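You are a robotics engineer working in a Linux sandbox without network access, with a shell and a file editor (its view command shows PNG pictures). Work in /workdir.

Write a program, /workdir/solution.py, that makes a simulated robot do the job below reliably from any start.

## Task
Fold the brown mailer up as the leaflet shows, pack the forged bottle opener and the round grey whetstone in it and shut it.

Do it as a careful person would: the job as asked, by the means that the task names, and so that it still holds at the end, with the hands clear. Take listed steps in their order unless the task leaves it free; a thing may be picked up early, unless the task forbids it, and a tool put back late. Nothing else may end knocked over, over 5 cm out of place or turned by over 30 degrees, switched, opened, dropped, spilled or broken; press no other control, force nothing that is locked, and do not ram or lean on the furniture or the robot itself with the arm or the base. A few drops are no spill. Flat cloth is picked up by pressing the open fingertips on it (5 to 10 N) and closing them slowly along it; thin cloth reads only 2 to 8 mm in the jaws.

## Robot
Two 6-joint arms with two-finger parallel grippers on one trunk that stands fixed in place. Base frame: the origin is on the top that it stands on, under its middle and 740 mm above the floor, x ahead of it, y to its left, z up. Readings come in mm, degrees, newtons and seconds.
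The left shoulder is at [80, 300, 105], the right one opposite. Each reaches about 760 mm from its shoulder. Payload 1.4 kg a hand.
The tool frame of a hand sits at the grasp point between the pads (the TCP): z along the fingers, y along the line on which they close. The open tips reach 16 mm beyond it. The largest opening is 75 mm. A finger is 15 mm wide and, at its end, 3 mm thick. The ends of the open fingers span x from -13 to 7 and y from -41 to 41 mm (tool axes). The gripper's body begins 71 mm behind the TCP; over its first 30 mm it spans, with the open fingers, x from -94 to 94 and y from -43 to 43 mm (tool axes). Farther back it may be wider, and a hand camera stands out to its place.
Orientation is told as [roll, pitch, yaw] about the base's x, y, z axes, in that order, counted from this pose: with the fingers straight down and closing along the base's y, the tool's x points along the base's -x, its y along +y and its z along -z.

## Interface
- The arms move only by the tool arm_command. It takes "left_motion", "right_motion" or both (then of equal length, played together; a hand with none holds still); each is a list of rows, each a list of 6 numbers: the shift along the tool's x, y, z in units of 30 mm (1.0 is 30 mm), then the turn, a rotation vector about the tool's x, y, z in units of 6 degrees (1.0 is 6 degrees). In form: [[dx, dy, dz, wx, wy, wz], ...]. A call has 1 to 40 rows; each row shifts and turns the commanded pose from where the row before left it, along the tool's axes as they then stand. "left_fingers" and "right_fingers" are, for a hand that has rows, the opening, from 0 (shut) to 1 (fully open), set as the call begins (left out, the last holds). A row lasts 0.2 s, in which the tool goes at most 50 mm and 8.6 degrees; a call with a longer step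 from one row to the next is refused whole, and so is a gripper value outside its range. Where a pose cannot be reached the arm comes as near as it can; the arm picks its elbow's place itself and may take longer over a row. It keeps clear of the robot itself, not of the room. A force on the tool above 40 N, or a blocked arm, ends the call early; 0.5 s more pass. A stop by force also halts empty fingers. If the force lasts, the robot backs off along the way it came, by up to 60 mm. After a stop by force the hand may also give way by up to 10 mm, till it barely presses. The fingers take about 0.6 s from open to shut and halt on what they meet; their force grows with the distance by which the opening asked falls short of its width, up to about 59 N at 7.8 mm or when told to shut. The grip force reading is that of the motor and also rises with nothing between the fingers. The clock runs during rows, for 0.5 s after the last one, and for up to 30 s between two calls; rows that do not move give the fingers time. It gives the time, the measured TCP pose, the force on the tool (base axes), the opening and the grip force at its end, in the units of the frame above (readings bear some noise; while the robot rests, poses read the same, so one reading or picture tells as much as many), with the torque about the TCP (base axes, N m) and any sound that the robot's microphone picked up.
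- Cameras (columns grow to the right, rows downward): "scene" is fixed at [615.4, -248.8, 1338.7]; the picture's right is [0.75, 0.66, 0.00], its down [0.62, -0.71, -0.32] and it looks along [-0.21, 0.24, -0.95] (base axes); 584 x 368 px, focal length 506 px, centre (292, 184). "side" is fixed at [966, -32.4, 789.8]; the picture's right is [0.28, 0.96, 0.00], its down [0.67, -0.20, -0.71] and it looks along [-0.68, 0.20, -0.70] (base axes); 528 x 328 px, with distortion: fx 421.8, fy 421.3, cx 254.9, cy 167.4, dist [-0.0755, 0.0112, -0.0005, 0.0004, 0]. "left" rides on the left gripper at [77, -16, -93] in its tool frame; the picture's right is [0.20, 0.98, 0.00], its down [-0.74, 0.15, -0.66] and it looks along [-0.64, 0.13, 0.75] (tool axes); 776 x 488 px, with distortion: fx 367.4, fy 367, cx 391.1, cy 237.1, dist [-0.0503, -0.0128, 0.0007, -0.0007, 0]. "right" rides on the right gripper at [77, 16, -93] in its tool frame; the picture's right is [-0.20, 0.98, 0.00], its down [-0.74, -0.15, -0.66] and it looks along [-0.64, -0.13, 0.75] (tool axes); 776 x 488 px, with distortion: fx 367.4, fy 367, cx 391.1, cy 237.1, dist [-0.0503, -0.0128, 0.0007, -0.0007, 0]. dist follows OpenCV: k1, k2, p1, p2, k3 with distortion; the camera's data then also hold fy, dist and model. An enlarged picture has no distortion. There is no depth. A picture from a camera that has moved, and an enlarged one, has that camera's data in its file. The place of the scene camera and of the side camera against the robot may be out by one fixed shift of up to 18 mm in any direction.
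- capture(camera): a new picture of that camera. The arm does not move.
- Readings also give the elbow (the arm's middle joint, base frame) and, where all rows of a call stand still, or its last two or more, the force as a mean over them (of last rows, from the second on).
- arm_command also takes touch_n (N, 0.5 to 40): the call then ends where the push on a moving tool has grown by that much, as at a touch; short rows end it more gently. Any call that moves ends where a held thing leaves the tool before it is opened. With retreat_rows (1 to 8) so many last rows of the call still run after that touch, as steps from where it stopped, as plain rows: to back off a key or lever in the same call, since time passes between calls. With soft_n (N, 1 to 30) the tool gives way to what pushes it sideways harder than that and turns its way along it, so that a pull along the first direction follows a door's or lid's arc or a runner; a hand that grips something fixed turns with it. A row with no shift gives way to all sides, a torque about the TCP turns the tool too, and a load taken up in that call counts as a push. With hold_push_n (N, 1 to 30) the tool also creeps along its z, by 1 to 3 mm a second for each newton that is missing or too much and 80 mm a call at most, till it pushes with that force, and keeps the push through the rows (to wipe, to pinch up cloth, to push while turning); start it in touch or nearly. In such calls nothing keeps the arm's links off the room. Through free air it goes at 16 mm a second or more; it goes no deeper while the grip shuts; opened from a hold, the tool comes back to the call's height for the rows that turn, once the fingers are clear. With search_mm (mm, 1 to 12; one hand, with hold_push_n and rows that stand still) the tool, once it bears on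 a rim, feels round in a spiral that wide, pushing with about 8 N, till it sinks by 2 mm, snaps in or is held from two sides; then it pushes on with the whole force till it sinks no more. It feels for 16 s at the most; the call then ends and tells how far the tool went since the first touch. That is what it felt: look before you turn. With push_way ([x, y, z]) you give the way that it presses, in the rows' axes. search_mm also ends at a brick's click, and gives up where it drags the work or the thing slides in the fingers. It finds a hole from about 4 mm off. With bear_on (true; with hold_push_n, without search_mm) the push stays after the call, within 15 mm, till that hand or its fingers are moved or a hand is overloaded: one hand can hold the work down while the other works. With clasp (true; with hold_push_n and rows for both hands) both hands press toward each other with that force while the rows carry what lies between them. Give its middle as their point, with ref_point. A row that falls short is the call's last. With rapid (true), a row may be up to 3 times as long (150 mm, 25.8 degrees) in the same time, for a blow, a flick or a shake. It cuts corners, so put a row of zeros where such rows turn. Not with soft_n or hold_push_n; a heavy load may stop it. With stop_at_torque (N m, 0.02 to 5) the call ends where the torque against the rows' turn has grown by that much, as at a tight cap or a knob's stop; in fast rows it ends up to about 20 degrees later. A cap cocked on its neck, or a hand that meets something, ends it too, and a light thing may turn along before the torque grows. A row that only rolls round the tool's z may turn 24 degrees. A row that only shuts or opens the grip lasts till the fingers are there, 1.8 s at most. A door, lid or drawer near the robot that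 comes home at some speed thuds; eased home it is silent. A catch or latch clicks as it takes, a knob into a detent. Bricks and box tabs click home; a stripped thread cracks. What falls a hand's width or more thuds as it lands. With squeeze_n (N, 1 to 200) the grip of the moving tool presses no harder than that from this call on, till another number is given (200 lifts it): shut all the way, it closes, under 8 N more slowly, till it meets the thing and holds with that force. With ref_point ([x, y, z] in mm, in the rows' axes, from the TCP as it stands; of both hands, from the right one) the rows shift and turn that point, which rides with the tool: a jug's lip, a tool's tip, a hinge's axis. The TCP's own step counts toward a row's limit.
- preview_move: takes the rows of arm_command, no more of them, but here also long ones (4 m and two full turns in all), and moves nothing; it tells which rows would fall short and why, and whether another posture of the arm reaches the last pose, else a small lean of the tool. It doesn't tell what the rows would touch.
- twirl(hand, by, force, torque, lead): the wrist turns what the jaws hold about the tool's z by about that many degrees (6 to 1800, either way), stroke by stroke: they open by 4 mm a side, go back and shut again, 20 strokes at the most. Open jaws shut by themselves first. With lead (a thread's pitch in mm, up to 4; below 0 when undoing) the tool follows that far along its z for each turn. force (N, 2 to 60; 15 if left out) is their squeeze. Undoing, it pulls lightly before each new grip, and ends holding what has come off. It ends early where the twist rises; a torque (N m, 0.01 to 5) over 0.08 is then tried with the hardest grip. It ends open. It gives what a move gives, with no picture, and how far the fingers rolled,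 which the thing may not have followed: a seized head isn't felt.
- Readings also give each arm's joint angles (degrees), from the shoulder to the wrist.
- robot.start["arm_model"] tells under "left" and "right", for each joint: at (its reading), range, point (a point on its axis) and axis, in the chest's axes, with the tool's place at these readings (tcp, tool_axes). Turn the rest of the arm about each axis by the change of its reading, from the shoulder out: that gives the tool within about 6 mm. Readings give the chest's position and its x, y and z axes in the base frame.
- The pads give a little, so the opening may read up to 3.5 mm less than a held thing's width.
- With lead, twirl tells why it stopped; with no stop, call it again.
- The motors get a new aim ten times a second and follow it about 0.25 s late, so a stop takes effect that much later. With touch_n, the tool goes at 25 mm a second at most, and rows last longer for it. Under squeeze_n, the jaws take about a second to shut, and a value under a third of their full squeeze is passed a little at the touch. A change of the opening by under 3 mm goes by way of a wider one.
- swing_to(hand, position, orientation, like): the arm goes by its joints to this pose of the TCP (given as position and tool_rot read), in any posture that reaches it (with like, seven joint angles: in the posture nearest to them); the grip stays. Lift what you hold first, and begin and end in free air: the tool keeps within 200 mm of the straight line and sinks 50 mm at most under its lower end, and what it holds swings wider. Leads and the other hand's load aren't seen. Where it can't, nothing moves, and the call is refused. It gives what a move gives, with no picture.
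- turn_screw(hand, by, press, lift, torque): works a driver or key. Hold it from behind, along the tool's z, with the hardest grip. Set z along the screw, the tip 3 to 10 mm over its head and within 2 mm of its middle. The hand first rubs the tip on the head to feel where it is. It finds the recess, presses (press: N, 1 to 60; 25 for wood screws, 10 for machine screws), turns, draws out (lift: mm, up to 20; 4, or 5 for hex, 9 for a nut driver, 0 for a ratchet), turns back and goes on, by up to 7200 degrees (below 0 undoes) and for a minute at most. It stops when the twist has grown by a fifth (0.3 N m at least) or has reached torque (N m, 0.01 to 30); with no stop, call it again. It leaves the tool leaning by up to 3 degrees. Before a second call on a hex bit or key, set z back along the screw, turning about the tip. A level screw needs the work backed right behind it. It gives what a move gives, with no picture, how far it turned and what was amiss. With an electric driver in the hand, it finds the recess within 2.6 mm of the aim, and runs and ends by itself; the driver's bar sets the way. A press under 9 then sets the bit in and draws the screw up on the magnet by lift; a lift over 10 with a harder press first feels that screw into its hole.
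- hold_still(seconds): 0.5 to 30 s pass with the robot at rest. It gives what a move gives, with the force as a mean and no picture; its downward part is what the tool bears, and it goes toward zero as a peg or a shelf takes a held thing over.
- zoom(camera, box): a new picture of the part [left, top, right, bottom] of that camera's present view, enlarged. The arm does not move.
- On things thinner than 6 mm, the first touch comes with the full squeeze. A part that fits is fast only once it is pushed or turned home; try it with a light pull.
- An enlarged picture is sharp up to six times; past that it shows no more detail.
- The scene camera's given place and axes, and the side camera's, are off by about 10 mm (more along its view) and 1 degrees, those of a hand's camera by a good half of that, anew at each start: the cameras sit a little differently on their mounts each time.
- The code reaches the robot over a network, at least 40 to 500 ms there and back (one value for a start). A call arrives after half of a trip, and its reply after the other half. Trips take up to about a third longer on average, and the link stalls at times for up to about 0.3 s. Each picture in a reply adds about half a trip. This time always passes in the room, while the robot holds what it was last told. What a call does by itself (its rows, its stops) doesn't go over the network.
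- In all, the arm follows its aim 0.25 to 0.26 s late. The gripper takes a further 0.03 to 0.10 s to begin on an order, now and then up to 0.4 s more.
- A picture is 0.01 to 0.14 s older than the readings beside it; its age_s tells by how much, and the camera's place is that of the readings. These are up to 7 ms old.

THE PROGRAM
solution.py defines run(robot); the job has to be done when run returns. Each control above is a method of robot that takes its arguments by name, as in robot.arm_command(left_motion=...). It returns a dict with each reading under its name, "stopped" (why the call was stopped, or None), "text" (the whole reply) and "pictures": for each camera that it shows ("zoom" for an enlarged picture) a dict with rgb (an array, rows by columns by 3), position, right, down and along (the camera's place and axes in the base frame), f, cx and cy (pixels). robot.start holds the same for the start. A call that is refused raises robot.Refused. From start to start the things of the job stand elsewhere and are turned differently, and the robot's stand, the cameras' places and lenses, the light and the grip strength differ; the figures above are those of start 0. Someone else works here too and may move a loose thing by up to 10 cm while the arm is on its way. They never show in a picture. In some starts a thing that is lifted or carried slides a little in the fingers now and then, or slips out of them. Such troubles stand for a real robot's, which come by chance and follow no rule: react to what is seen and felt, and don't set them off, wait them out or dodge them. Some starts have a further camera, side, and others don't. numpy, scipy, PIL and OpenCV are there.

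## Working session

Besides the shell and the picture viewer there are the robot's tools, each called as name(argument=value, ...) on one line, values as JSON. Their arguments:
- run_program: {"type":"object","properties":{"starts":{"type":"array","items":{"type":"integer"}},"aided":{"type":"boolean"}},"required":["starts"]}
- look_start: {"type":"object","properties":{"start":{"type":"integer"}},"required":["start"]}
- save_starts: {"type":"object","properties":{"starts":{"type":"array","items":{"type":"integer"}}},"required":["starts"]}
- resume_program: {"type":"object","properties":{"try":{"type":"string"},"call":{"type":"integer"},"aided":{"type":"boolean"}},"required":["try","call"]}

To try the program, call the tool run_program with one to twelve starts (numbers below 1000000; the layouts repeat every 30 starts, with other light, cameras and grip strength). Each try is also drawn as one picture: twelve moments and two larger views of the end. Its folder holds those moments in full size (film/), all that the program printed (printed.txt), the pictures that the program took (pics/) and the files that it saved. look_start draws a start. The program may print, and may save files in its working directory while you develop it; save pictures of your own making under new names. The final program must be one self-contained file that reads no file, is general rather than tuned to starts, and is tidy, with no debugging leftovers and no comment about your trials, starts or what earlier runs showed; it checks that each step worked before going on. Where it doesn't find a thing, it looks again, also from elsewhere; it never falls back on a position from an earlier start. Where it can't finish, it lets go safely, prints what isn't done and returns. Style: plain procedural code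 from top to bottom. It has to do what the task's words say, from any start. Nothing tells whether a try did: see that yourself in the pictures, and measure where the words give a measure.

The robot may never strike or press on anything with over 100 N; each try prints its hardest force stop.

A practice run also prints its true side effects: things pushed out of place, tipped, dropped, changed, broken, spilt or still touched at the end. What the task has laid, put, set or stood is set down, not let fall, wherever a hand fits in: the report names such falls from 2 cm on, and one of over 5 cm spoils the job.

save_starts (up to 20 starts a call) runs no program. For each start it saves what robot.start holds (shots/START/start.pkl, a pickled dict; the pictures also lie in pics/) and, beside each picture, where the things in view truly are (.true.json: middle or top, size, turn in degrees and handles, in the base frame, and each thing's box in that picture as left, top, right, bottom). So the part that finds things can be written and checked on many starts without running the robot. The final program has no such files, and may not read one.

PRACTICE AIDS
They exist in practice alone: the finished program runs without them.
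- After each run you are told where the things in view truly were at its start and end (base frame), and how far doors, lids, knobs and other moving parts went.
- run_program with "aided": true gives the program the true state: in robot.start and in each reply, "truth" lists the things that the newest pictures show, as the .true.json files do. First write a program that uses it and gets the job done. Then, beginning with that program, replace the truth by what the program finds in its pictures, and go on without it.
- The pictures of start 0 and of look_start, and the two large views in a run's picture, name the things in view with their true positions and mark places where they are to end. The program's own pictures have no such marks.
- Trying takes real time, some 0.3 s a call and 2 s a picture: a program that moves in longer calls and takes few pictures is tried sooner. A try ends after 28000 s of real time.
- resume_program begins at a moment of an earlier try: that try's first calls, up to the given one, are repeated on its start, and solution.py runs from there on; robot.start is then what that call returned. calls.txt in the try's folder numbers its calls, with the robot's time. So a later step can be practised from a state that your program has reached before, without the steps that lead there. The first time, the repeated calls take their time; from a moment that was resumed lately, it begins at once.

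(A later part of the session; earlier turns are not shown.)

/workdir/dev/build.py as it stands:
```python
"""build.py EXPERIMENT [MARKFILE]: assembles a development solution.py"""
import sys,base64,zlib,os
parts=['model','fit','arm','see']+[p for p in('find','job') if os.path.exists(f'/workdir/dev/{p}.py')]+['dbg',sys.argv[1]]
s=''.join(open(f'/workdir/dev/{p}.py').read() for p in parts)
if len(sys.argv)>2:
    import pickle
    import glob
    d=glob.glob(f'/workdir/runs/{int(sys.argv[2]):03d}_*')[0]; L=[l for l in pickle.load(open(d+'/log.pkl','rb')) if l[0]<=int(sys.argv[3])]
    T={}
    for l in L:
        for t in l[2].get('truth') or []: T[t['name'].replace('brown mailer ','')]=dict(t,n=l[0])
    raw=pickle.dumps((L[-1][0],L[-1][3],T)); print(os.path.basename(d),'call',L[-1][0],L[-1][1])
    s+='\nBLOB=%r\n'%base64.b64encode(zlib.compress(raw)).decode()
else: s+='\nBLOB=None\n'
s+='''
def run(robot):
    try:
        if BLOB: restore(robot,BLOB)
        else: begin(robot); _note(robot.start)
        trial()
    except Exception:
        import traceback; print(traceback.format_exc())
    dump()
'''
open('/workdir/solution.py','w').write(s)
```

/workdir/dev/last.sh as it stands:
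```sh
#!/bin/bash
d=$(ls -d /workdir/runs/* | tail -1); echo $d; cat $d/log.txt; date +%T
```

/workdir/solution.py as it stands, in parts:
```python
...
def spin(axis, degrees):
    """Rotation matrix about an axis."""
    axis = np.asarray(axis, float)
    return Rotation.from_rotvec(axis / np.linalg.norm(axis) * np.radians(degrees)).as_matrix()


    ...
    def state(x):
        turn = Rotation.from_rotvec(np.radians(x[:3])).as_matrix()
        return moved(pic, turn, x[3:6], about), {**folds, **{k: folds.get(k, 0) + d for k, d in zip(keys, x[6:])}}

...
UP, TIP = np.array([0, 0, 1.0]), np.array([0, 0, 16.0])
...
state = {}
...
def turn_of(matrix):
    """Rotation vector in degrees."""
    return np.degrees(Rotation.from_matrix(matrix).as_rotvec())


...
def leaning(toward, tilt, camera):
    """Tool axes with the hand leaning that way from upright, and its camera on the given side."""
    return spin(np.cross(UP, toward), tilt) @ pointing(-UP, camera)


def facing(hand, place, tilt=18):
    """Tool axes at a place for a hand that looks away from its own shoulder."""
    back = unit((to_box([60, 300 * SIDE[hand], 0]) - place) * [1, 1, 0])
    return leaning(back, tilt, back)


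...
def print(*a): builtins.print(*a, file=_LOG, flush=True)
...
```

```bash
cd /workdir; grep -n -B3 -A8 preview runs/004_start2/solution.py | tail -40; grep -n -i -A6 "row" runs/004_start2/printed.txt runs/004_start2/log.txt 2>/dev/null | cut -c1-400 | head -40; cat > dev/e13.py <<'E'
def preview(hand, poses):
    p,r=state['aim'][hand]; rows=[]
    for p1,r1 in poses:
        rows.append([float(v) for v in np.r_[r.T@(p1-p)/30, turn_of(r.T@r1)/6]]); p,r=p1,r1
    return state['robot'].preview_move(**{hand+'_motion':rows})['text']
def trial():
    state['belief'][:3]=0; h='right'; B=np.array([60,-300,0.])
    for az,tilt,roll,z in ((30,0,0,3),(30,18,0,3),(30,18,60,3),(30,0,90,3),(30,-15,0,3)):
        u=spin(UP,az)@X; R=leaning(-u,tilt,spin(UP,roll)@-u)
        t=_time.time(); print(az,tilt,roll,z,preview(h,[(B+u*d+UP*z-R@TIP,R) for d in range(300,90,-10)]),_time.time()-t)
    for az,roll in ((-30,0),(-60,0),(-60,90),(-90,0),(-110,0)):
        u=spin(UP,az)@X; P=np.array([10,0,0.]); out=[]
        for d in range(200,50,-10):
            p=P+u*d+3*UP; R=facing(h,p,0)@spin(UP,roll); out.append((p-R@TIP,R))
        print('post',az,roll,preview(h,out))
E
python3 dev/build.py e13
```

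```text
76-    r=go('right',[((330,-100,110),rot((0,0,1),90)@L)],f=0.0,wait=3)
77-    cap('left');cap('right')
78-    zoomat('side',np.array([340,170,160]),450); zoomat('side',np.array([330,-100,160]),450)
79:    print(robot.preview_move(left_motion=[[0,0,2,0,0,0],[0,0,0,0,10,0],[0,0,0,0,-20,0]]))
80-    r=go('left',[((350,170,-10),L)],touch_n=4,step=5,f=0)
81-    print(r['text'])
82-    r=go('left',[(S['cmd']['left'][0],S['cmd']['left'][1])],wait=3)
83-    cap('left'); angles()
84-    r=go('left',[((350,170,60),L)])
85-    r=robot.hold_still(seconds=1); print(r['text'],r.keys())
runs/004_start2/printed.txt:29:{'stopped': None, 'text': 'left hand would fall short: row 2, 3 (row 2: joint 4 at its end (1 is at the shoulder); short by 2.0 mm and 37.0 degrees; another posture of the arm reaches the last pose)', 'left hand would fall short': 'row 2, 3 (row 2: joint 4 at its end (1 is at the shoulder); short by 2.0 mm and 37.0 degrees; another posture of the arm reaches the last
runs/004_start2/printed.txt:30: left t 23.2 cmd [350. 170. -10.] err [ 1.2 -1.9 28.8] rerr [-0.4 -0.6 -0.5] F [2.6, -0.5, 3.0] w 0.1 stop stopped in row 23 (left hand): the force on the tool changed by as much as was asked; the commanded pose now lies on the row's line, as far along as the tool got [] 4.9s
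runs/004_start2/printed.txt-31-time: 23.2
runs/004_start2/printed.txt-32-left_position: [351.2, 168.1, 18.8]
runs/004_start2/printed.txt-33-left_tool_rot: [-0.4, -0.6, -0.5]
runs/004_start2/printed.txt-34-left_contact_force: [2.6, -0.5, 3.0]
runs/004_start2/printed.txt-35-left_torque: [0.02, 0.01, 0.0]
runs/004_start2/printed.txt-36-left_width: 0.1
--
runs/004_start2/printed.txt:51:stopped in row 23 (left hand): the force on the tool changed by as much as was asked; the commanded pose now lies on the row's line, as far along as the tool got
runs/004_start2/printed.txt-52- left t 24.8 cmd [351.2 168.1  18.8] err [ 0.   0.7 -0.1] rerr [0.1 0.1 0.2] F [-0.7, -0.6, 0.9] w 0.1 stop None [] 2.8s
runs/004_start2/printed.txt-53-   TRUTH [375.0, 115.0, 2.0] 79.0 0 {}
runs/004_start2/printed.txt-54- left t 26.3 cmd [350. 170.  60.] err [-3.5  0.9 -6.9] rerr [ 0.5  1.5 -0.2] F [1.3, 0.5, -0.8] w 0.1 stop None [] 1.7s
runs/004_start2/printed.txt-55-time: 28.0
runs/004_start2/printed.txt-56-left_position: [346.7, 171.0, 53.2]
runs/004_start2/printed.txt-57-left_tool_rot: [0.5, 1.5, -0.2]
```

run_program(starts=[28])

```text
start 28: the program ran to its end; ended at 4 s after 10 calls; force stops 0; side effects: none; picture: runs/024_start28/film.png
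truly, at the start (base frame, mm): brown mailer middle [217.0, -16.0, 2.0], turned 111.0 degrees; forged bottle opener middle [267.0, -305.0, 9.0], turned 65.0 degrees; brown mailer inside top [214.0, -17.0, 3.0], turned 111.0 degrees; round grey whetstone middle [241.0, 286.0, 9.0], turned -154.0 degrees; brown mailer left inner wall middle [288.0, -195.0, 2.0], turned to 0.0 degrees (shut 90.0, open 0.0); brown mailer left wall top middle [276.0, -165.0, 2.0], turned to 0.0 degrees (shut 90.0, open 0.0); brown mailer left outer wall middle [264.0, -135.0, 2.0], turned to -0.0 degrees (shut 90.0, open 0.0); brown mailer left front ear middle [336.0, -96.0, 2.0], turned to -0.0 degrees (shut 90.0, open 0.0); brown mailer right front ear middle [249.0, 123.0, 2.0], turned to -0.0 degrees (shut 90.0, open 0.0); brown mailer left back ear middle [186.0, -155.0, 2.0], turned to 0.0 degrees (shut 90.0, open 0.0); brown mailer right inner wall middle [147.0, 164.0, 2.0], turned to 0.0 degrees (shut 90.0, open 0.0); brown mailer right wall top middle [159.0, 134.0, 2.0], turned to 0.0 degrees (shut 90.0, open 0.0); brown mailer right outer wall middle [171.0, 103.0, 2.0], turned to -0.0 degrees (shut 90.0, open 0.0); brown mailer front wall middle [294.0, 14.0, 2.0], turned to -0.0 degrees (shut 90.0, open 0.0); brown mailer left lid wing middle [106.0, -176.0, 2.0], turned to 0.0 degrees (shut 90.0, open 0.0); brown mailer back wall middle [141.0, -46.0, 2.0], turned to -0.0 degrees (shut 90.0, open 0.0)
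truly, at the end (base frame, mm): brown mailer middle [217.0, -16.0, 2.0], turned 111.0 degrees; forged bottle opener middle [267.0, -305.0, 9.0], turned 65.0 degrees; brown mailer inside top [214.0, -17.0, 3.0], turned 111.0 degrees; round grey whetstone middle [241.0, 286.0, 9.0], turned -154.0 degrees; brown mailer left inner wall middle [288.0, -195.0, 2.0], turned to 0.0 degrees (shut 90.0, open 0.0); brown mailer left wall top middle [276.0, -165.0, 2.0], turned to 0.0 degrees (shut 90.0, open 0.0); brown mailer left outer wall middle [264.0, -135.0, 2.0], turned to -0.0 degrees (shut 90.0, open 0.0); brown mailer left front ear middle [336.0, -96.0, 2.0], turned to -0.0 degrees (shut 90.0, open 0.0); brown mailer right front ear middle [249.0, 123.0, 2.0], turned to -0.0 degrees (shut 90.0, open 0.0); brown mailer left back ear middle [186.0, -155.0, 2.0], turned to 0.0 degrees (shut 90.0, open 0.0); brown mailer right inner wall middle [147.0, 164.0, 2.0], turned to 0.0 degrees (shut 90.0, open 0.0); brown mailer right wall top middle [159.0, 134.0, 2.0], turned to 0.0 degrees (shut 90.0, open 0.0); brown mailer right outer wall middle [171.0, 103.0, 2.0], turned to -0.0 degrees (shut 90.0, open 0.0); brown mailer front wall middle [294.0, 14.0, 2.0], turned to -0.0 degrees (shut 90.0, open 0.0); brown mailer left lid wing middle [106.0, -176.0, 2.0], turned to 0.0 degrees (shut 90.0, open 0.0); brown mailer back wall middle [141.0, -46.0, 2.0], turned to -0.0 degrees (shut 90.0, open 0.0)
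truly, parts that move: brown mailer left inner wall turns from 90 (shut) to 0 (open) degrees: 0 at the start, 0 to 0 on the way, 0 at the end; brown mailer left wall top turns from 90 (shut) to 0 (open) degrees: 0 at the start, 0 to 0 on the way, 0 at the end; brown mailer left outer wall turns from 90 (shut) to 0 (open) degrees: -0 at the start, -0 to -0 on the way, -0 at the end; brown mailer left front ear turns from 90 (shut) to 0 (open) degrees: -0 at the start, -0 to -0 on the way, -0 at the end; brown mailer right front ear turns from 90 (shut) to 0 (open) degrees: -0 at the start, -0 to -0 on the way, -0 at the end; brown mailer left back ear turns from 90 (shut) to 0 (open) degrees: 0 at the start, 0 to 0 on the way, 0 at the end; brown mailer right inner wall turns from 90 (shut) to 0 (open) degrees: 0 at the start, 0 to 0 on the way, 0 at the end; brown mailer right wall top turns from 90 (shut) to 0 (open) degrees: 0 at the start, 0 to 0 on the way, 0 at the end
```

```bash
cd /workdir; dev/last.sh | cut -c1-700
```

```text
/workdir/runs/024_start28
30 0 0 3 right hand would fall short: row 15, 16, 17, 18, 19, 20, 21 (row 15: the arm would meet the robot's body; short by 4.0 mm and 0.0 degrees; no clear posture reaches the last pose from here; it does with the tool turned by [-29.0, 8.0, 0.0] degrees about the base axes) 0.35074377059936523
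30 18 0 3 right hand would fall short: row 12, 13, 14, 15, 16, 17, 18, 19, 20, 21 (row 12: the arm would meet the robot's body; short by 12.0 mm and 0.0 degrees; no clear posture reaches the last pose from here) 0.4507174491882324
30 18 60 3 right hand would fall short: row 17, 18, 19, 20, 21 (row 17: the arm would meet the robot's body; short by 5.0 mm and 0.0 degrees; no clear posture reaches the last pose from here) 0.537055253982544
30 0 90 3 right hand would fall short: row 18, 19, 20, 21 (row 18: the arm would meet the robot's body; short by 6.0 mm and 0.0 degrees; no clear posture reaches the last pose from here) 0.5737357139587402
30 -15 0 3 right hand would fall short: row 19, 20, 21 (row 19: the arm would meet the robot's body; short by 11.0 mm and 0.0 degrees; no clear posture reaches the last pose from here; it does with the tool turned by [-14.0, 4.0, 3.0] degrees about the base axes) 0.46594834327697754
post -30 0 right hand would fall short: row 12, 13, 14, 15 (row 12: the arm would meet the robot's body; short by 13.0 mm and 3.0 degrees; no clear posture reaches the last pose from here)
post -60 0 right hand would fall short: row 1, 2, 3, 4, 5, 6, 7, 8, 9, 10, 11, 12, 13, 14, 15 (row 1: the arm would meet the robot's body; short by 91.0 mm and 19.0 degrees; no clear posture reaches the last pose from here)
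post -60 90 right hand would fall short: row 1, 2, 3, 4, 5, 6, 7, 8, 9, 10, 11, 12, 13, 14, 15 (row 1: the arm would meet the robot's body; short by 25.0 mm and 2.0 degrees; no clear posture reaches the last pose from here)
post -90 0 right hand would fall short: row 1, 2, 3, 4, 5, 6, 7, 8, 9, 10, 11, 12, 13, 14, 15 (row 1: the arm would meet the robot's body; short by 164.0 mm and 47.0 degrees; no clear posture reaches the last pose from here)
post -110 0 right hand would fall short: row 1, 2, 3, 4, 5, 6, 7, 8, 9, 10, 11, 12, 13, 14, 15 (row 1: the arm would meet the robot's body; short by 227.0 mm and 65.0 degrees; no clear posture reaches the last pose from here)
16:54:55
```

```bash
cd /workdir; ls; ls dev; wc -l dev/*.py; cat dev/model.py dev/fit.py
```

```text
dev
pics
runs
shots
solution.py
start0
tmp
an.py
arm.py
build.py
clear.py
dbg.py
dry.py
e1.py
e10.py
e11.py
e12.py
e13.py
e2.py
e3.py
e4.py
e5.py
e6.py
e7.py
e8.py
e9.py
fit.py
job.py
kin.py
last.sh
lib0.py
model.py
rep.py
see.py
sheet.py
sim.py
util.py
vt.py
   12 dev/an.py
  227 dev/arm.py
   25 dev/build.py
   34 dev/clear.py
   51 dev/dbg.py
   29 dev/dry.py
   22 dev/e1.py
   16 dev/e10.py
    4 dev/e11.py
    7 dev/e12.py
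   15 dev/e13.py
   17 dev/e2.py
   17 dev/e3.py
   30 dev/e4.py
   15 dev/e5.py
   13 dev/e6.py
   16 dev/e7.py
   21 dev/e8.py
   17 dev/e9.py
  100 dev/fit.py
  195 dev/job.py
   24 dev/kin.py
   98 dev/lib0.py
  133 dev/model.py
   12 dev/rep.py
  123 dev/see.py
    9 dev/sheet.py
  140 dev/sim.py
   27 dev/util.py
   24 dev/vt.py
 1473 total
import numpy as np
import cv2
from scipy.optimize import least_squares
from scipy.spatial.transform import Rotation


def spin(axis, degrees):
    """Rotation matrix about an axis."""
    axis = np.asarray(axis, float)
    return Rotation.from_rotvec(axis / np.linalg.norm(axis) * np.radians(degrees)).as_matrix()


def unit(v):
    v = np.asarray(v, float)
    return v / np.linalg.norm(v)


def mirrored(half):
    """A whole outline from its half on the +x side."""
    return half + [(-x, y) for x, y in reversed(half)]


# The mailer's cut, lying flat: x along the box, y toward the lid. A panel has a
# parent, a point on its crease, the way it lies from that crease, and an outline.
CARD = 3.0
PANELS = {
    "base": (None, (0, 0), (0, 1), mirrored([(98.3, -52.5), (98.3, 52.5)])),
    "front": ("base", (0, -52.5), (0, -1), mirrored([(95.2, -111.1), (95.2, -52.5)])),
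    "back": ("base", (0, 52.5), (0, 1), mirrored([(95.2, 52.5), (95.2, 111.4)])),
    "lid": ("back", (0, 111.4), (0, 1), mirrored([(87.6, 111.4), (87.6, 213.3)])),
    "tuck": ("lid", (0, 213.3), (0, 1), mirrored(
        [(82.4, 213.3), (82.4, 245), (80.4, 254), (74.5, 261.5), (61.5, 265.5)])),
}
EAR = [(95.2, 55.5), (139.7, 55.8), (142.9, 58.9), (142.9, 93.2), (118.2, 107.5), (95.2, 109)]
for tag, sx in (("+", 1), ("-", -1)):
    for name, parent, crease, outline in (
            ("front ear", "front", 95.2, [(x, -y) for x, y in reversed(EAR)]),
            ("back ear", "back", 95.2, EAR),
            ("outer", "base", 98.3, [(98.3, -53.4), (157.4, -53.5), (157.4, 53.5), (98.3, 53.4)]),
            ("top", "outer" + tag, 157.4, [(157.4, -49.6), (164.1, -49.3), (164.1, 49.3), (157.4, 49.6)]),
            ("inner", "top" + tag, 164.1, [(164.1, -49.3), (220.5, -46.5), (220.5, 46.5), (164.1, 49.3)]),
            ("wing", "lid", 87.6, [(87.6, 114), (96.5, 115.3), (111.4, 124.2), (124.8, 138.6),
                                   (136.6, 157.1), (136.7, 188.3), (87.6, 206.1)])):
        PANELS[name + tag] = (parent, (sx * crease, 0), (sx, 0), [(sx * x, y) for x, y in outline][::sx])
NAMES = list(PANELS)
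SLOTS = [[(sx * 89.2, sy * 16.5), (sx * 94, sy * 16.5), (sx * 94, sy * 38.5), (sx * 89.2, sy * 38.5)][::-sx * sy]
         for sx in (1, -1) for sy in (1, -1)]
NOTCH = [(-10.8 * np.cos(a), -111.1 + 10.8 * np.sin(a)) for a in np.linspace(0.1, np.pi - 0.1, 6)]


def panel_frames(folds):
    """Each panel's turn and shift from the flat cut, for fold angles in degrees."""
    turns, shifts = np.tile(np.eye(3), (len(NAMES), 1, 1)), np.zeros((len(NAMES), 3))
    for i, name in enumerate(NAMES[1:], 1):
        parent, (px, py), (dx, dy), _ = PANELS[name]
        j, a = NAMES.index(parent), np.radians(folds.get(name, 0.0))
        k = np.array([[0, 0, -dx], [0, 0, -dy], [dx, dy, 0.0]])
        turn = np.eye(3) + np.sin(a) * k + (1 - np.cos(a)) * k @ k
        pivot = np.array([px, py, CARD / 2])
        turns[i], shifts[i] = turns[j] @ turn, shifts[j] + turns[j] @ (pivot - turn @ pivot)
    return turns, shifts


def inside(name, xy, margin=0.0):
    """Which flat points lie within a panel's outline."""
    a = np.array(PANELS[name][3], float)
    e = np.roll(a, -1, 0) - a
    n = np.stack([e[:, 1], -e[:, 0]], 1) / np.linalg.norm(e, axis=1)[:, None]
    return np.all(xy @ n.T - np.sum(a * n, 1) < margin, axis=-1)


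def edge_samples(step):
    """Points along cut edges and creases: panel, place, outward normal, panel beyond a crease or -1."""
    rows = []
    loops = [(i, PANELS[name][3] + PANELS[name][3][:1]) for i, name in enumerate(NAMES)]
    loops += [(0, slot + slot[:1]) for slot in SLOTS] + [(1, NOTCH)]
    for i, loop in loops:
        for a, b in zip(np.array(loop[:-1], float), np.array(loop[1:], float)):
            length = np.linalg.norm(b - a)
            normal = np.array([b[1] - a[1], a[0] - b[0]]) / length
            count = int(round(length / step))
            for t in (np.arange(count) + 0.5) / max(count, 1):
                p = a + t * (b - a)
                beyond = [j for j, other in enumerate(NAMES) if j != i and inside(other, p + 0.7 * normal)]
                if NAMES[i] == "front" and loop is not NOTCH and p[1] < -110 and abs(p[0]) < 12:
                    continue
                if beyond and PANELS[NAMES[beyond[0]]][0] != NAMES[i]:
                    continue
                rows.append((i, *p, *normal, beyond[0] if beyond else -1))
    rows = np.array(rows)
    return rows[:, 0].astype(int), rows[:, 1:3], rows[:, 3:5], rows[:, 5].astype(int)


def project(pic, points):
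    """Pixels of points, and their depths."""
    d = (np.asarray(points, float) - pic["position"]) @ np.stack([pic["right"], pic["down"], pic["along"]], 1)
    z = np.maximum(d[..., 2], 1e-3)
    x, y = d[..., 0] / z, d[..., 1] / z
    if "dist" in pic:
        k1, k2, p1, p2, k3 = pic["dist"]
        r2 = np.minimum(x * x + y * y, 2.2)
        k = 1 + r2 * (k1 + r2 * (k2 + r2 * k3))
        x, y = x * k + 2 * p1 * x * y + p2 * (r2 + 2 * x * x), y * k + p1 * (r2 + 2 * y * y) + 2 * p2 * x * y
    return np.stack([pic["cx"] + pic["f"] * x, pic["cy"] + pic.get("fy", pic["f"]) * y], -1), d[..., 2]


def rays(pic, pixels):
    """Directions in which pixels look."""
    k = np.array([[pic["f"], 0, pic["cx"]], [0, pic.get("fy", pic["f"]), pic["cy"]], [0, 0, 1]], float)
    xy = cv2.undistortPoints(np.asarray(pixels, float).reshape(-1, 1, 2), k, np.asarray(pic.get("dist", np.zeros(5)), float))[:, 0]
    return xy[:, :1] * pic["right"] + xy[:, 1:] * pic["down"] + pic["along"]


def moved(pic, turn, shift, about):
    """The picture with its camera turned about a point and shifted."""
    out = dict(pic)
    out["position"] = about + turn @ (pic["position"] - about) + shift
    for key in ("right", "down", "along"):
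        out[key] = turn @ pic[key]
    return out


def sample(image, uv):
    """Values of an image at pixels of any shape."""
    flat = uv.reshape(-1, uv.shape[-2], 2).astype(np.float32)
    out = cv2.remap(image, flat[..., 0], flat[..., 1], cv2.INTER_LINEAR, borderMode=cv2.BORDER_REPLICATE)
    return out.reshape(uv.shape[:-1] + image.shape[2:])


def tint(rgb):
    """Log brightness and two log colour ratios."""
    g = np.log(rgb.astype(np.float32) + 6)
    return np.stack([g.mean(-1), g[..., 0] - g[..., 1], g[..., 1] - g[..., 2]], -1)


EDGES = edge_samples(4.0)


def hidden(eye, points, own, turns, shifts):
    """Which points (box frame) lie behind some panel other than their own."""
    out = np.zeros(len(points), bool)
    for i, name in enumerate(NAMES):
        e, p = (eye - shifts[i]) @ turns[i], (points - shifts[i]) @ turns[i]
        t = (CARD / 2 - e[2]) / np.where(np.abs(p[:, 2] - e[2]) < 1e-6, 1e-6, p[:, 2] - e[2])
        hit = e[:2] + t[:, None] * (p[:, :2] - e[:2])
        out |= (own != i) & (t > 0) & (t < 1) & inside(name, hit, 0.5) & (np.abs(p[:, 2] - CARD / 2) > 1.6)
    return out


def fit_view(pic, folds, loose, turn_sd, shift_sd, about, reaches=(40, 24, 12, 6, 4, 3), block=None):
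    """Fits a camera (given in the box's frame) and the loose folds {name: spread} to the edges in a picture."""
    panel, xy, normal, beyond = EDGES
    colour = tint(cv2.GaussianBlur(pic["rgb"], (0, 0), 0.8))
    height, width = colour.shape[:2]
    keys = list(loose)
    spread = np.concatenate([np.broadcast_to(turn_sd, 3), np.broadcast_to(shift_sd, 3), [loose[k] for k in keys]])
    x = np.zeros(len(spread))

    def state(x):
        turn = Rotation.from_rotvec(np.radians(x[:3])).as_matrix()
        return moved(pic, turn, x[3:6], about), {**folds, **{k: folds.get(k, 0) + d for k, d in zip(keys, x[6:])}}

    def place(x, flat, index):
        cam, f = state(x)
        turns, shifts = panel_frames(f)
        return project(cam, np.einsum("nij,nj->ni", turns[index], flat) + shifts[index])

    brown = None
    for reach in reaches:
        cam, f = state(x)
        turns, shifts = panel_frames(f)
        eyes = np.einsum("nji,nj->ni", turns, cam["position"] - shifts)
        face = np.where(eyes[:, 2] > CARD / 2, CARD, 0.0)
        flat = np.c_[xy, face[panel]]
        uv, depth = place(x, flat, panel)
        along = place(x, flat + np.c_[-normal[:, 1], normal[:, 0], 0 * depth], panel)[0] - uv
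        inward = place(x, flat - np.c_[normal, 0 * depth], panel)[0] - uv
        across = np.stack([along[:, 1], -along[:, 0]], 1) / (np.linalg.norm(along, axis=1)[:, None] + 1e-9)
        across *= -np.sign(np.sum(across * inward, 1))[:, None]
        scale = -np.sum(across * inward, 1)
        points = np.einsum("nij,nj->ni", turns[panel], flat) + shifts[panel]
        ok = (depth > 30) & (uv[:, 0] > 3) & (uv[:, 0] < width - 4) & (uv[:, 1] > 3) & (uv[:, 1] < height - 4)
        ok &= ~hidden(cam["position"], points, panel, turns, shifts) & (scale > 0.12 * pic["f"] / np.maximum(depth, 1))
        if block is not None:
            ok &= sample(block, uv[None])[0] == 0
        if ok.sum() < 12:
            return None
        index, flat, uv, across, scale, crease = panel[ok], flat[ok], uv[ok], across[ok], scale[ok], beyond[ok]
        steps = np.arange(-reach - 8, reach + 8.1, 1.0)
        line = sample(colour, uv[:, None] + across[:, None] * steps[None, :, None])
        if brown is None or reach < 20:
            within = sample(colour, (uv - across * np.minimum(8 * scale, 25)[:, None])[None])[0]
            warm = within[within[:, 1] > 0.02]
            if len(warm) < 8:
                return None
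            warm = warm[warm[:, 1] + warm[:, 2] >= np.percentile(warm[:, 1] + warm[:, 2], 40)]
            brown = np.median(warm, 0)
        like = np.clip(1.3 - np.hypot((line[..., 1] - brown[1]) / 0.16, (line[..., 2] - brown[2]) / 0.22), 0, 1)
        like *= np.clip((line[..., 0] - brown[0] + 1.3) / 0.4, 0, 1)
        n = 2 * reach + 1

        def mean(a, lo, hi):
            return np.mean([a[:, 8 + k:8 + k + n] for k in range(lo, hi + 1)], 0)

        wide = 7 if reach > 15 else 3
        card_in, card_out = mean(like, -wide, -1), mean(like, 1, wide)
        jump = mean(line, 1, 1) - mean(line, -1, -1)
        sharp = np.sqrt(jump[..., 0] ** 2 + 2 * jump[..., 1] ** 2 + 2 * jump[..., 2] ** 2)
        valley = np.minimum(mean(line[..., 0], -8, -5), mean(line[..., 0], 5, 8)) - mean(line[..., 0], -1, 1)
        bent = np.array([j >= 0 and abs(f.get(NAMES[j], 0)) > 20 for j in crease])
        cut = np.clip(card_in - card_out, 0, 1) if reach > 15 else np.minimum(sharp * 4, 1 + sharp / 4) * card_in
        score = np.where((crease < 0)[:, None], cut,
                         np.where(bent[:, None], np.minimum(sharp * 6, 1 + sharp / 4), np.clip(valley * 12, 0, 2)) * card_in * card_out)
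        offsets = steps[8:8 + n]
        best = np.argmax(score * np.exp(-0.5 * (offsets / reach) ** 2), 1)
        rows = np.arange(len(best))
        a, b, c = (score[rows, np.clip(best + k, 0, n - 1)] for k in (-1, 0, 1))
        found = offsets[best] + np.clip(0.5 * (a - c) / np.minimum(a - 2 * b + c, -1e-6), -0.5, 0.5)
        weight = np.clip((b - 0.2) / 0.5, 0, 1) * (best > 0) * (best < n - 1) * np.where(crease < 0, 1.0, 0.4)
        target = uv + across * found[:, None]
        for tight in (0.6, 0.35, 0.25):
            now = place(x, flat, index)[0]
            miss = np.sum((target - now) * across, 1)
            slope = np.stack([np.sum((place(x + 0.05 * e, flat, index)[0] - now) * across, 1) / 0.05 for e in np.eye(len(x))], 1)
            noise = max(tight * reach, 1.0)
            w = weight / (1 + (miss / noise) ** 2) ** 2 / (2.5 * noise) ** 2
            info = slope.T @ (slope * w[:, None]) + np.diag(1 / spread ** 2)
            x += np.linalg.solve(info, slope.T @ (w * miss) - x / spread ** 2)
    cam, f = state(x)
    good = (np.abs(miss) < 1.5) & (weight > 0.2)
    return {"camera": cam, "folds": f, "change": x, "cover": np.linalg.inv(info), "sd": np.sqrt(np.diag(np.linalg.inv(info))), "good": int(good.sum()),
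            "share": good.mean(), "seen": np.bincount(index, minlength=len(NAMES)),
            "hits": np.bincount(index[good], minlength=len(NAMES)), "marks": (now, good)}
```

```bash
cd /workdir; cat dev/arm.py dev/see.py
```

```text
# The arms: joint ranges, stiffness (N mm per radian) and link lengths.
SIDE = {"left": 1, "right": -1}
RANGE = np.array([[-148, 173], [-88, 118], [2, 175], [-88, 88], [2, 178], [-118, 118]], float)
STIFFNESS = np.array([80, 80, 80, 10, 10, 10]) * 1e3
UPPER, FORE, FORE_BEND, WRIST, TOOL = 264.0, 252.24, np.radians(13.76), 74.0, np.array([44.1, 0, 165.9])
UP, TIP = np.array([0, 0, 1.0]), np.array([0, 0, 16.0])
FINGER = [(16, -5, 5, 0, 2.5), (0, -13, 7, 0, 4.5), (-10, -24, 7, 0, 6.5), (-20, -35, 7, 0, 10),
          (-35, -52, 8, 0, 16.5), (-57, -85, 10, 0, 26)]
state = {}


def about(i, angle):
    """Rotation about the x, y or z axis, in radians."""
    m, j, k = np.eye(3), (i + 1) % 3, (i + 2) % 3
    m[j, j] = m[k, k] = np.cos(angle)
    m[k, j], m[j, k] = np.sin(angle), -np.sin(angle)
    return m


def turn_of(matrix):
    """Rotation vector in degrees."""
    return np.degrees(Rotation.from_matrix(matrix).as_rotvec())


def forward(hand, joints):
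    """Place and axes of the TCP."""
    s, q = SIDE[hand], np.radians(joints)
    a, b, c = q[1], q[1] + q[2] - FORE_BEND, q[1] + q[2] + q[3]
    swing = about(2, -s * q[0])
    wrist = swing @ [20 + UPPER * np.sin(a) + FORE * np.sin(b) + WRIST * np.sin(c), 0,
                     UPPER * np.cos(a) + FORE * np.cos(b) + WRIST * np.cos(c)] + [60, 300 * s, 105]
    axes = swing @ about(1, c) @ about(0, -s * (q[4] - np.pi / 2)) @ about(2, -s * q[5])
    return wrist + axes @ TOOL, axes


def inverse(hand, place, axes):
    """Joint angles for a pose of the TCP, and by how much they stay within reach."""
    s = SIDE[hand]
    w = place - axes @ TOOL - [60, 300 * s, 105]
    swing = np.arctan2(w[1], w[0])
    m = about(2, -swing) @ axes
    pitch = np.arctan2(m[0, 2], m[2, 2]) % (2 * np.pi)
    r, z = np.hypot(w[0], w[1]) - 20 - WRIST * np.sin(pitch), w[2] - WRIST * np.cos(pitch)
    bend = np.arccos(np.clip((r * r + z * z - UPPER ** 2 - FORE ** 2) / (2 * UPPER * FORE), -1, 1))
    lift = np.arctan2(r, z) - np.arctan2(FORE * np.sin(bend), UPPER + FORE * np.cos(bend))
    q = np.degrees([-s * swing, lift, bend + FORE_BEND, pitch - lift - bend - FORE_BEND,
                    np.pi / 2 - s * np.arcsin(np.clip(-m[1, 2], -1, 1)), -s * np.arctan2(m[1, 0], m[1, 1])])
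    return q, min(np.min(q - RANGE[:, 0]), np.min(RANGE[:, 1] - q), UPPER + FORE - np.hypot(r, z))


def jacobian(hand, joints, point):
    """Shift of a point of the tool (mm) and the tool's turn (degrees) for one degree of each joint."""
    place, axes = forward(hand, joints)
    columns = []
    for step in np.eye(6) * 0.01:
        p, r = forward(hand, joints + step)
        d = r @ axes.T
        columns.append(np.r_[p + r @ point - place - axes @ point, np.degrees([d[2, 1], d[0, 2], d[1, 0]])] / 0.01)
    return np.array(columns).T


def call(name, **arguments):
    """One call to the robot; keeps the newest readings."""
    reply = getattr(state["robot"], name)(**arguments)
    if "left_position" in reply:
        state["reply"] = reply
    return reply


def joints_read(hand):
    return np.delete(np.array(state["reply"][hand + "_joint angles"], float), 2)


def joints_now(hand):
    """The joint readings, refined by the pose reading."""
    reply = state["reply"]
    axes = Rotation.from_euler("xyz", reply[hand + "_tool_rot"], degrees=True).as_matrix() @ np.diag([-1.0, 1, -1])
    q = joints_read(hand)
    p, r = forward(hand, q)
    slope = jacobian(hand, q, np.zeros(3))
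    miss = np.r_[reply[hand + "_position"] - p, turn_of(axes @ r.T)]
    weight = np.diag([1, 1, 1, 4, 4, 4]) / 0.3 ** 2
    return q + np.linalg.solve(slope.T @ weight @ slope + np.eye(6) / 0.12 ** 2, slope.T @ weight @ miss)


def offsets(hand):
    """By how much the true joint angles differ from their readings."""
    return state["belief"][3:9] if hand == "left" else state["belief"][9:15]


def box_frame():
    x, y, yaw = state["belief"][:3]
    return np.array([x, y, 0.0]), spin(UP, yaw)


def width(hand):
    return state["reply"][hand + "_width"]


def hand_pose(hand, point=TIP):
    """Where a point of the tool truly is, and the tool's axes, in the box's frame."""
    p, r = forward(hand, joints_now(hand) + offsets(hand))
    centre, frame = box_frame()
    return frame.T @ (p + r @ point - centre), frame.T @ r


def pose(place, axes, point=TIP, push=(0, 0, 0)):
    """A waypoint in the box's frame: that point of the tool at that place, pushing with that force."""
    return np.array(place, float), axes, np.array(point, float), np.array(push, float)


def pointing(z, x):
    """Tool axes with the fingers along z and the camera's side toward x."""
    z = unit(z)
    x = unit(np.array(x, float) - z * np.dot(x, z))
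    return np.stack([x, np.cross(z, x), z], 1)


def solve(hand, waypoint):
    """Joint readings at a waypoint, the extra aim that gives its push, and the room left in reach."""
    place, axes, point, push = waypoint
    centre, frame = box_frame()
    q, room = inverse(hand, centre + frame @ (place - axes @ point), frame @ axes)
    extra = np.zeros(6)
    if push.any():
        extra = np.degrees(np.degrees(jacobian(hand, q, point)[:3].T @ (frame @ push)) / STIFFNESS)
    q = q - offsets(hand)
    return q, extra, min(room, inverse(hand, *forward(hand, q + extra))[1])


def trace(hand, waypoints, step, turn):
    """Joint goals and extra aims, one for each row, along straight lines through the waypoints."""
    p, r = forward(hand, state["goal"][hand] + offsets(hand))
    centre, frame = box_frame()
    p, r, had, out = frame.T @ (p - centre), frame.T @ r, state["extra"][hand], []
    for place, axes, point, push in waypoints:
        start, rotation = p + r @ point, turn_of(axes @ r.T)
        extra = solve(hand, (place, axes, point, push))[1]
        count = int(np.ceil(max(np.linalg.norm(place - start) / step, np.linalg.norm(rotation) / turn,
                                np.abs(extra - had).max() / 2.5, 1)))
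        for t in np.arange(1, count + 1) / count:
            between = Rotation.from_rotvec(np.radians(rotation * t)).as_matrix() @ r
            q, _, room = solve(hand, pose(start + t * (place - start), between, point))
            if room < 0:
                raise Stuck("the %s arm cannot reach its way" % hand)
            out.append((q, had + t * (extra - had)))
        p, r, had = place - axes @ point, axes, extra
    return out


def take_stock(hand):
    """Takes the measured pose as the commanded one, as the robot does at the start and after a stop."""
    q = joints_now(hand)
    state["goal"][hand], state["aim"][hand] = q, forward(hand, q)
    state["extra"][hand], state["lead"][hand] = np.zeros(6), np.zeros(6)


def play(plans, fingers=None, rest=0, **options):
    """Runs joint goals on one or both arms, leading each joint by its friction."""
    fingers, count = fingers or {}, max(len(plan) for plan in plans.values())
    aims = {}
    for hand, plan in plans.items():
        plan = plan or [(state["goal"][hand], state["extra"][hand])]
        at, lead, aims[hand] = joints_now(hand), state["lead"][hand], []
        if state["extra"][hand].any():
            at = state["goal"][hand]
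        for q, extra in plan + plan[-1:] * (max(count, 1) - len(plan)):
            moving = np.abs(q - at) > 0.1
            lead = np.where(moving, np.sign(q - at), lead)
            at = np.where(moving, q, at)
            aims[hand].append(np.clip(q + extra + lead * state["slack"][hand] + state["bias"][hand],
                                      RANGE[:, 0] + 0.5, RANGE[:, 1] - 0.5))
        state["goal"][hand], state["extra"][hand], state["lead"][hand] = *plan[-1], lead
    rows = {hand: [] for hand in plans}
    for i in range(max(count, 1)):
        ends = {hand: forward(hand, aims[hand][i]) for hand in plans}
        parts = max(int(max(np.linalg.norm(ends[h][0] - state["aim"][h][0]) / 48,
                            np.linalg.norm(turn_of(state["aim"][h][1].T @ ends[h][1])) / 8.4)) + 1 for h in plans)
        for hand in plans:
            (p, r), (p1, r1) = state["aim"][hand], ends[hand]
            rotation = turn_of(r.T @ r1) / parts
            for _ in range(parts):
                rows[hand].append([float(v) for v in np.r_[r.T @ (p1 - p) / parts / 30, rotation / 6]])
                r = r @ Rotation.from_rotvec(np.radians(rotation)).as_matrix()
            state["aim"][hand] = ends[hand]
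    for hand in plans:
        rows[hand] += [[0.0] * 6] * rest
    for first in range(0, len(rows[hand]), 40):
        arguments = {h + "_motion": rows[h][first:first + 40] for h in plans}
        arguments.update({h + "_fingers": float(np.clip(mm / 75, 0, 1)) for h, mm in fingers.items()})
        reply = call("arm_command", **arguments, **options)
        if reply["stopped"]:
            for hand in plans:
                take_stock(hand)
            raise Stuck("a move was stopped: %s" % reply["stopped"])


def move(hand, waypoints, opening=None, step=20, turn=6, rest=0, **options):
    """Moves one hand along straight lines; step and turn are those of a row of 0.2 s."""
    play({hand: trace(hand, waypoints, step, turn)}, None if opening is None else {hand: opening}, rest, **options)


def swing(goals, fingers=None):
    """Moves hands through free air to lists of joint angles."""
    plans = {}
    for hand, stations in goals.items():
        q, plans[hand] = state["goal"][hand], []
        for goal in np.array(stations, float):
            count = int(np.abs((goal - q) / [5, 5, 6, 7, 7, 8]).max()) + 2
            plans[hand] += [(q + (goal - q) * t, np.zeros(6)) for t in np.arange(1, count + 1) / count]
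            q = goal
    play(plans, fingers)


def travel(waypoints, fingers=None):
    """Moves hands through free air, joint by joint."""
    goals = {hand: [solve(hand, waypoint) for waypoint in way] for hand, way in waypoints.items()}
    for hand, way in goals.items():
        if min(room for _, _, room in way) < 0:
            raise Stuck("the %s arm cannot reach its goal" % hand)
    swing({hand: [q for q, _, _ in way] for hand, way in goals.items()}, fingers)


class Stuck(Exception):
    """A step that cannot be done."""


def finger_points(opening, side):
    """Corners of one finger in the tool's frame, section by section."""
    return np.array([[(x, side * (opening / 2 + y), z) for x in (x0, x1) for y in (y0, y1)] for z, x0, x1, y0, y1 in FINGER], float)


def tool_view(hand):
    """A new picture of a hand's camera, with the camera's place in the tool's frame."""
    pic = dict(call("capture", camera=hand)["pictures"][hand])
    s = SIDE[hand]
    u, _, v = np.linalg.svd([[0.2028 * s, 0.9792, 0], [-0.7390, 0.1531 * s, -0.6561], [-0.6425, 0.1331 * s, 0.7547]])
    pic["right"], pic["down"], pic["along"] = u @ v
    pic["position"] = np.array([77.3, -15.7 * s, -93.2])
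    return moved(pic, *state["mount"][hand], np.zeros(3))


def find_tip(pic, opening, side):
    """The middle of the last few pixels of a fingertip that is seen against the card."""
    tip, root = project(pic, [[3, side * (opening / 2 + 1.5), 16], [3, side * (opening / 2 + 4.5), -10]])[0]
    corner, ahead = tip.astype(int) - [60, 40], unit(tip - root)
    part = tint(cv2.GaussianBlur(pic["rgb"], (0, 0), 0.7))[corner[1]:corner[1] + 115, corner[0]:corner[0] + 120]
    warmth = cv2.GaussianBlur(part[..., 0] + part[..., 1] + part[..., 2], (0, 0), 1.0)
    level = (np.percentile(warmth, 3) + np.percentile(warmth, 60)) / 2
    blob = cv2.morphologyEx((warmth < level).astype(np.uint8), cv2.MORPH_OPEN, np.ones((5, 5), np.uint8))
    count, labels, stats, _ = cv2.connectedComponentsWithStats(blob)
    if count < 2:
        return None
    points = np.argwhere(labels == 1 + np.argmax(stats[1:, 4]))[:, ::-1]
    end = points[np.argsort(points @ ahead)[-30:]].mean(0) + corner
    size = 4
    grid = (np.stack(np.meshgrid(*[np.arange(-16 * size, 16 * size + 1) / size] * 2), -1) + end)
    bright = sample(pic["rgb"].astype(np.float32), grid) @ np.array([0.6, 0.4, 0], np.float32)
    bright = cv2.GaussianBlur(bright, (0, 0), 2.0)
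    near = np.linalg.norm(grid - end + 7 * ahead, axis=-1) < 3
    dark, light = np.median(bright[near]), np.median(bright[(grid - end) @ ahead > 7])
    if light < 1.25 * dark:
        return None
    blob = cv2.morphologyEx((bright < (dark + light) / 2).astype(np.uint8), cv2.MORPH_OPEN, np.ones((13, 13), np.uint8))
    labels = cv2.connectedComponents(blob)[1]
    points = grid[labels == np.median(labels[near])]
    return points[np.argsort(points @ ahead)[-70 * size * size:]].mean(0)


def find_mount(hand):
    """Finds how a hand's camera sits, from its open fingertips over the card."""
    state["mount"][hand] = np.eye(3), np.zeros(3)
    pic, opening = tool_view(hand), 75.0
    tips = [find_tip(pic, opening, side) for side in (-1, 1)]
    if tips[0] is None or tips[1] is None:
        return False
    marks = np.array([[TIP_MARK[0], side * (opening / 2 + TIP_MARK[1]), TIP_MARK[2]] for side in (-1, 1)])
    spread, x = np.array([0.4, 0.4, 0.4, 6, 6, 6]), np.zeros(6)

    def mount(x):
        turn = Rotation.from_rotvec(np.radians(x[:3])).as_matrix()
        return turn, x[3:] + pic["position"] - turn @ pic["position"]

    def miss(x):
        return np.r_[(project(moved(pic, *mount(x), np.zeros(3)), marks)[0] - tips).ravel() / 0.5, x / spread]

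    fit = least_squares(miss, x)
    state["mount"][hand] = mount(fit.x)
    return np.sum(fit.fun ** 2) < 60


TIP_MARK = (3.3, 1.8, 15.8)


def finger_mask(pic, opening):
    """Where the hand's own fingers are in its picture."""
    mask = np.zeros(pic["rgb"].shape[:2], np.uint8)
    for side in (-1, 1):
        sections = project(pic, finger_points(opening, side))[0]
        for a, b in zip(sections[:-1], sections[1:]):
            cv2.fillConvexPoly(mask, cv2.convexHull(np.clip(np.r_[a, b], -3000, 3000).astype(np.int32)), 1)
    mask[int(0.8 * len(mask)):] = 1
    return cv2.dilate(mask, np.ones((17, 17), np.uint8))


def doubt(place=0.0, yaw=0.0):
    """Allows that the box has moved by about that much."""
    state["spread"][:3, :3] += np.diag([place, place, yaw]) ** 2


def look(hand, loose=None, reaches=(24, 12, 6, 4, 3)):
    """Fits the mailer in a hand's picture; corrects the box's place, the arm's offsets and the loose folds."""
    pic = tool_view(hand)
    block, q = finger_mask(pic, width(hand)), joints_now(hand)
    own = slice(3, 9) if hand == "left" else slice(9, 15)
    change = np.abs(q - state["looked"][hand]).max()
    state["spread"][own, own] += np.eye(6) * (0.1 + 0.01 * min(change, 60)) ** 2
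    state["looked"][hand] = q
    tip, axes = hand_pose(hand)
    slope, frame = np.zeros((6, 15)), box_frame()[1]
    arm = jacobian(hand, q + offsets(hand), TIP)
    slope[:3, own], slope[3:, own] = frame.T @ arm[3:], frame.T @ arm[:3]
    slope[3:, :2], slope[2, 2], slope[3:, 2] = -frame.T[:, :2], -1, -np.radians(np.cross(UP, tip))
    expected = slope @ state["spread"] @ slope.T
    sd = np.sqrt(np.diag(expected))
    fit = fit_view(moved(pic, axes, tip - axes @ TIP, np.zeros(3)), state["folds"], loose or {},
                   2 * sd[:3] + 0.5, 2 * sd[3:] + 1.5, tip, reaches, block)
    if fit is None or fit["good"] < 40 or fit["share"] < 0.35:
        return None
    gain = state["spread"] @ slope.T @ np.linalg.inv(expected + fit["cover"][:6, :6] + np.diag([0.1] * 3 + [0.2] * 3) ** 2)
    state["belief"] += gain @ fit["change"][:6]
    state["spread"] = (np.eye(15) - gain @ slope) @ state["spread"]
    state["folds"] = fit["folds"]
    return fit


def begin(robot):
    state.update(robot=robot, reply=robot.start, belief=np.zeros(15), folds={}, calibrated=set(),
                 spread=np.diag([15.0, 15, 2] + [0.7, 1, 1, 2.5, 2.5, 2.5] * 2) ** 2)
    for key in ("goal", "aim", "extra", "lead", "slack", "bias", "mount", "looked"):
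        state[key] = {}
    for hand in SIDE:
        q = joints_now(hand)
        state["goal"][hand], state["looked"][hand], state["aim"][hand] = q, q, forward(hand, q)
        for key in ("extra", "lead", "bias"):
            state[key][hand] = np.zeros(6)
        state["slack"][hand] = np.array([0.33, 0.75, 0.5, 0.33, 0.5, 0.5])
        state["mount"][hand] = np.eye(3), np.zeros(3)
```

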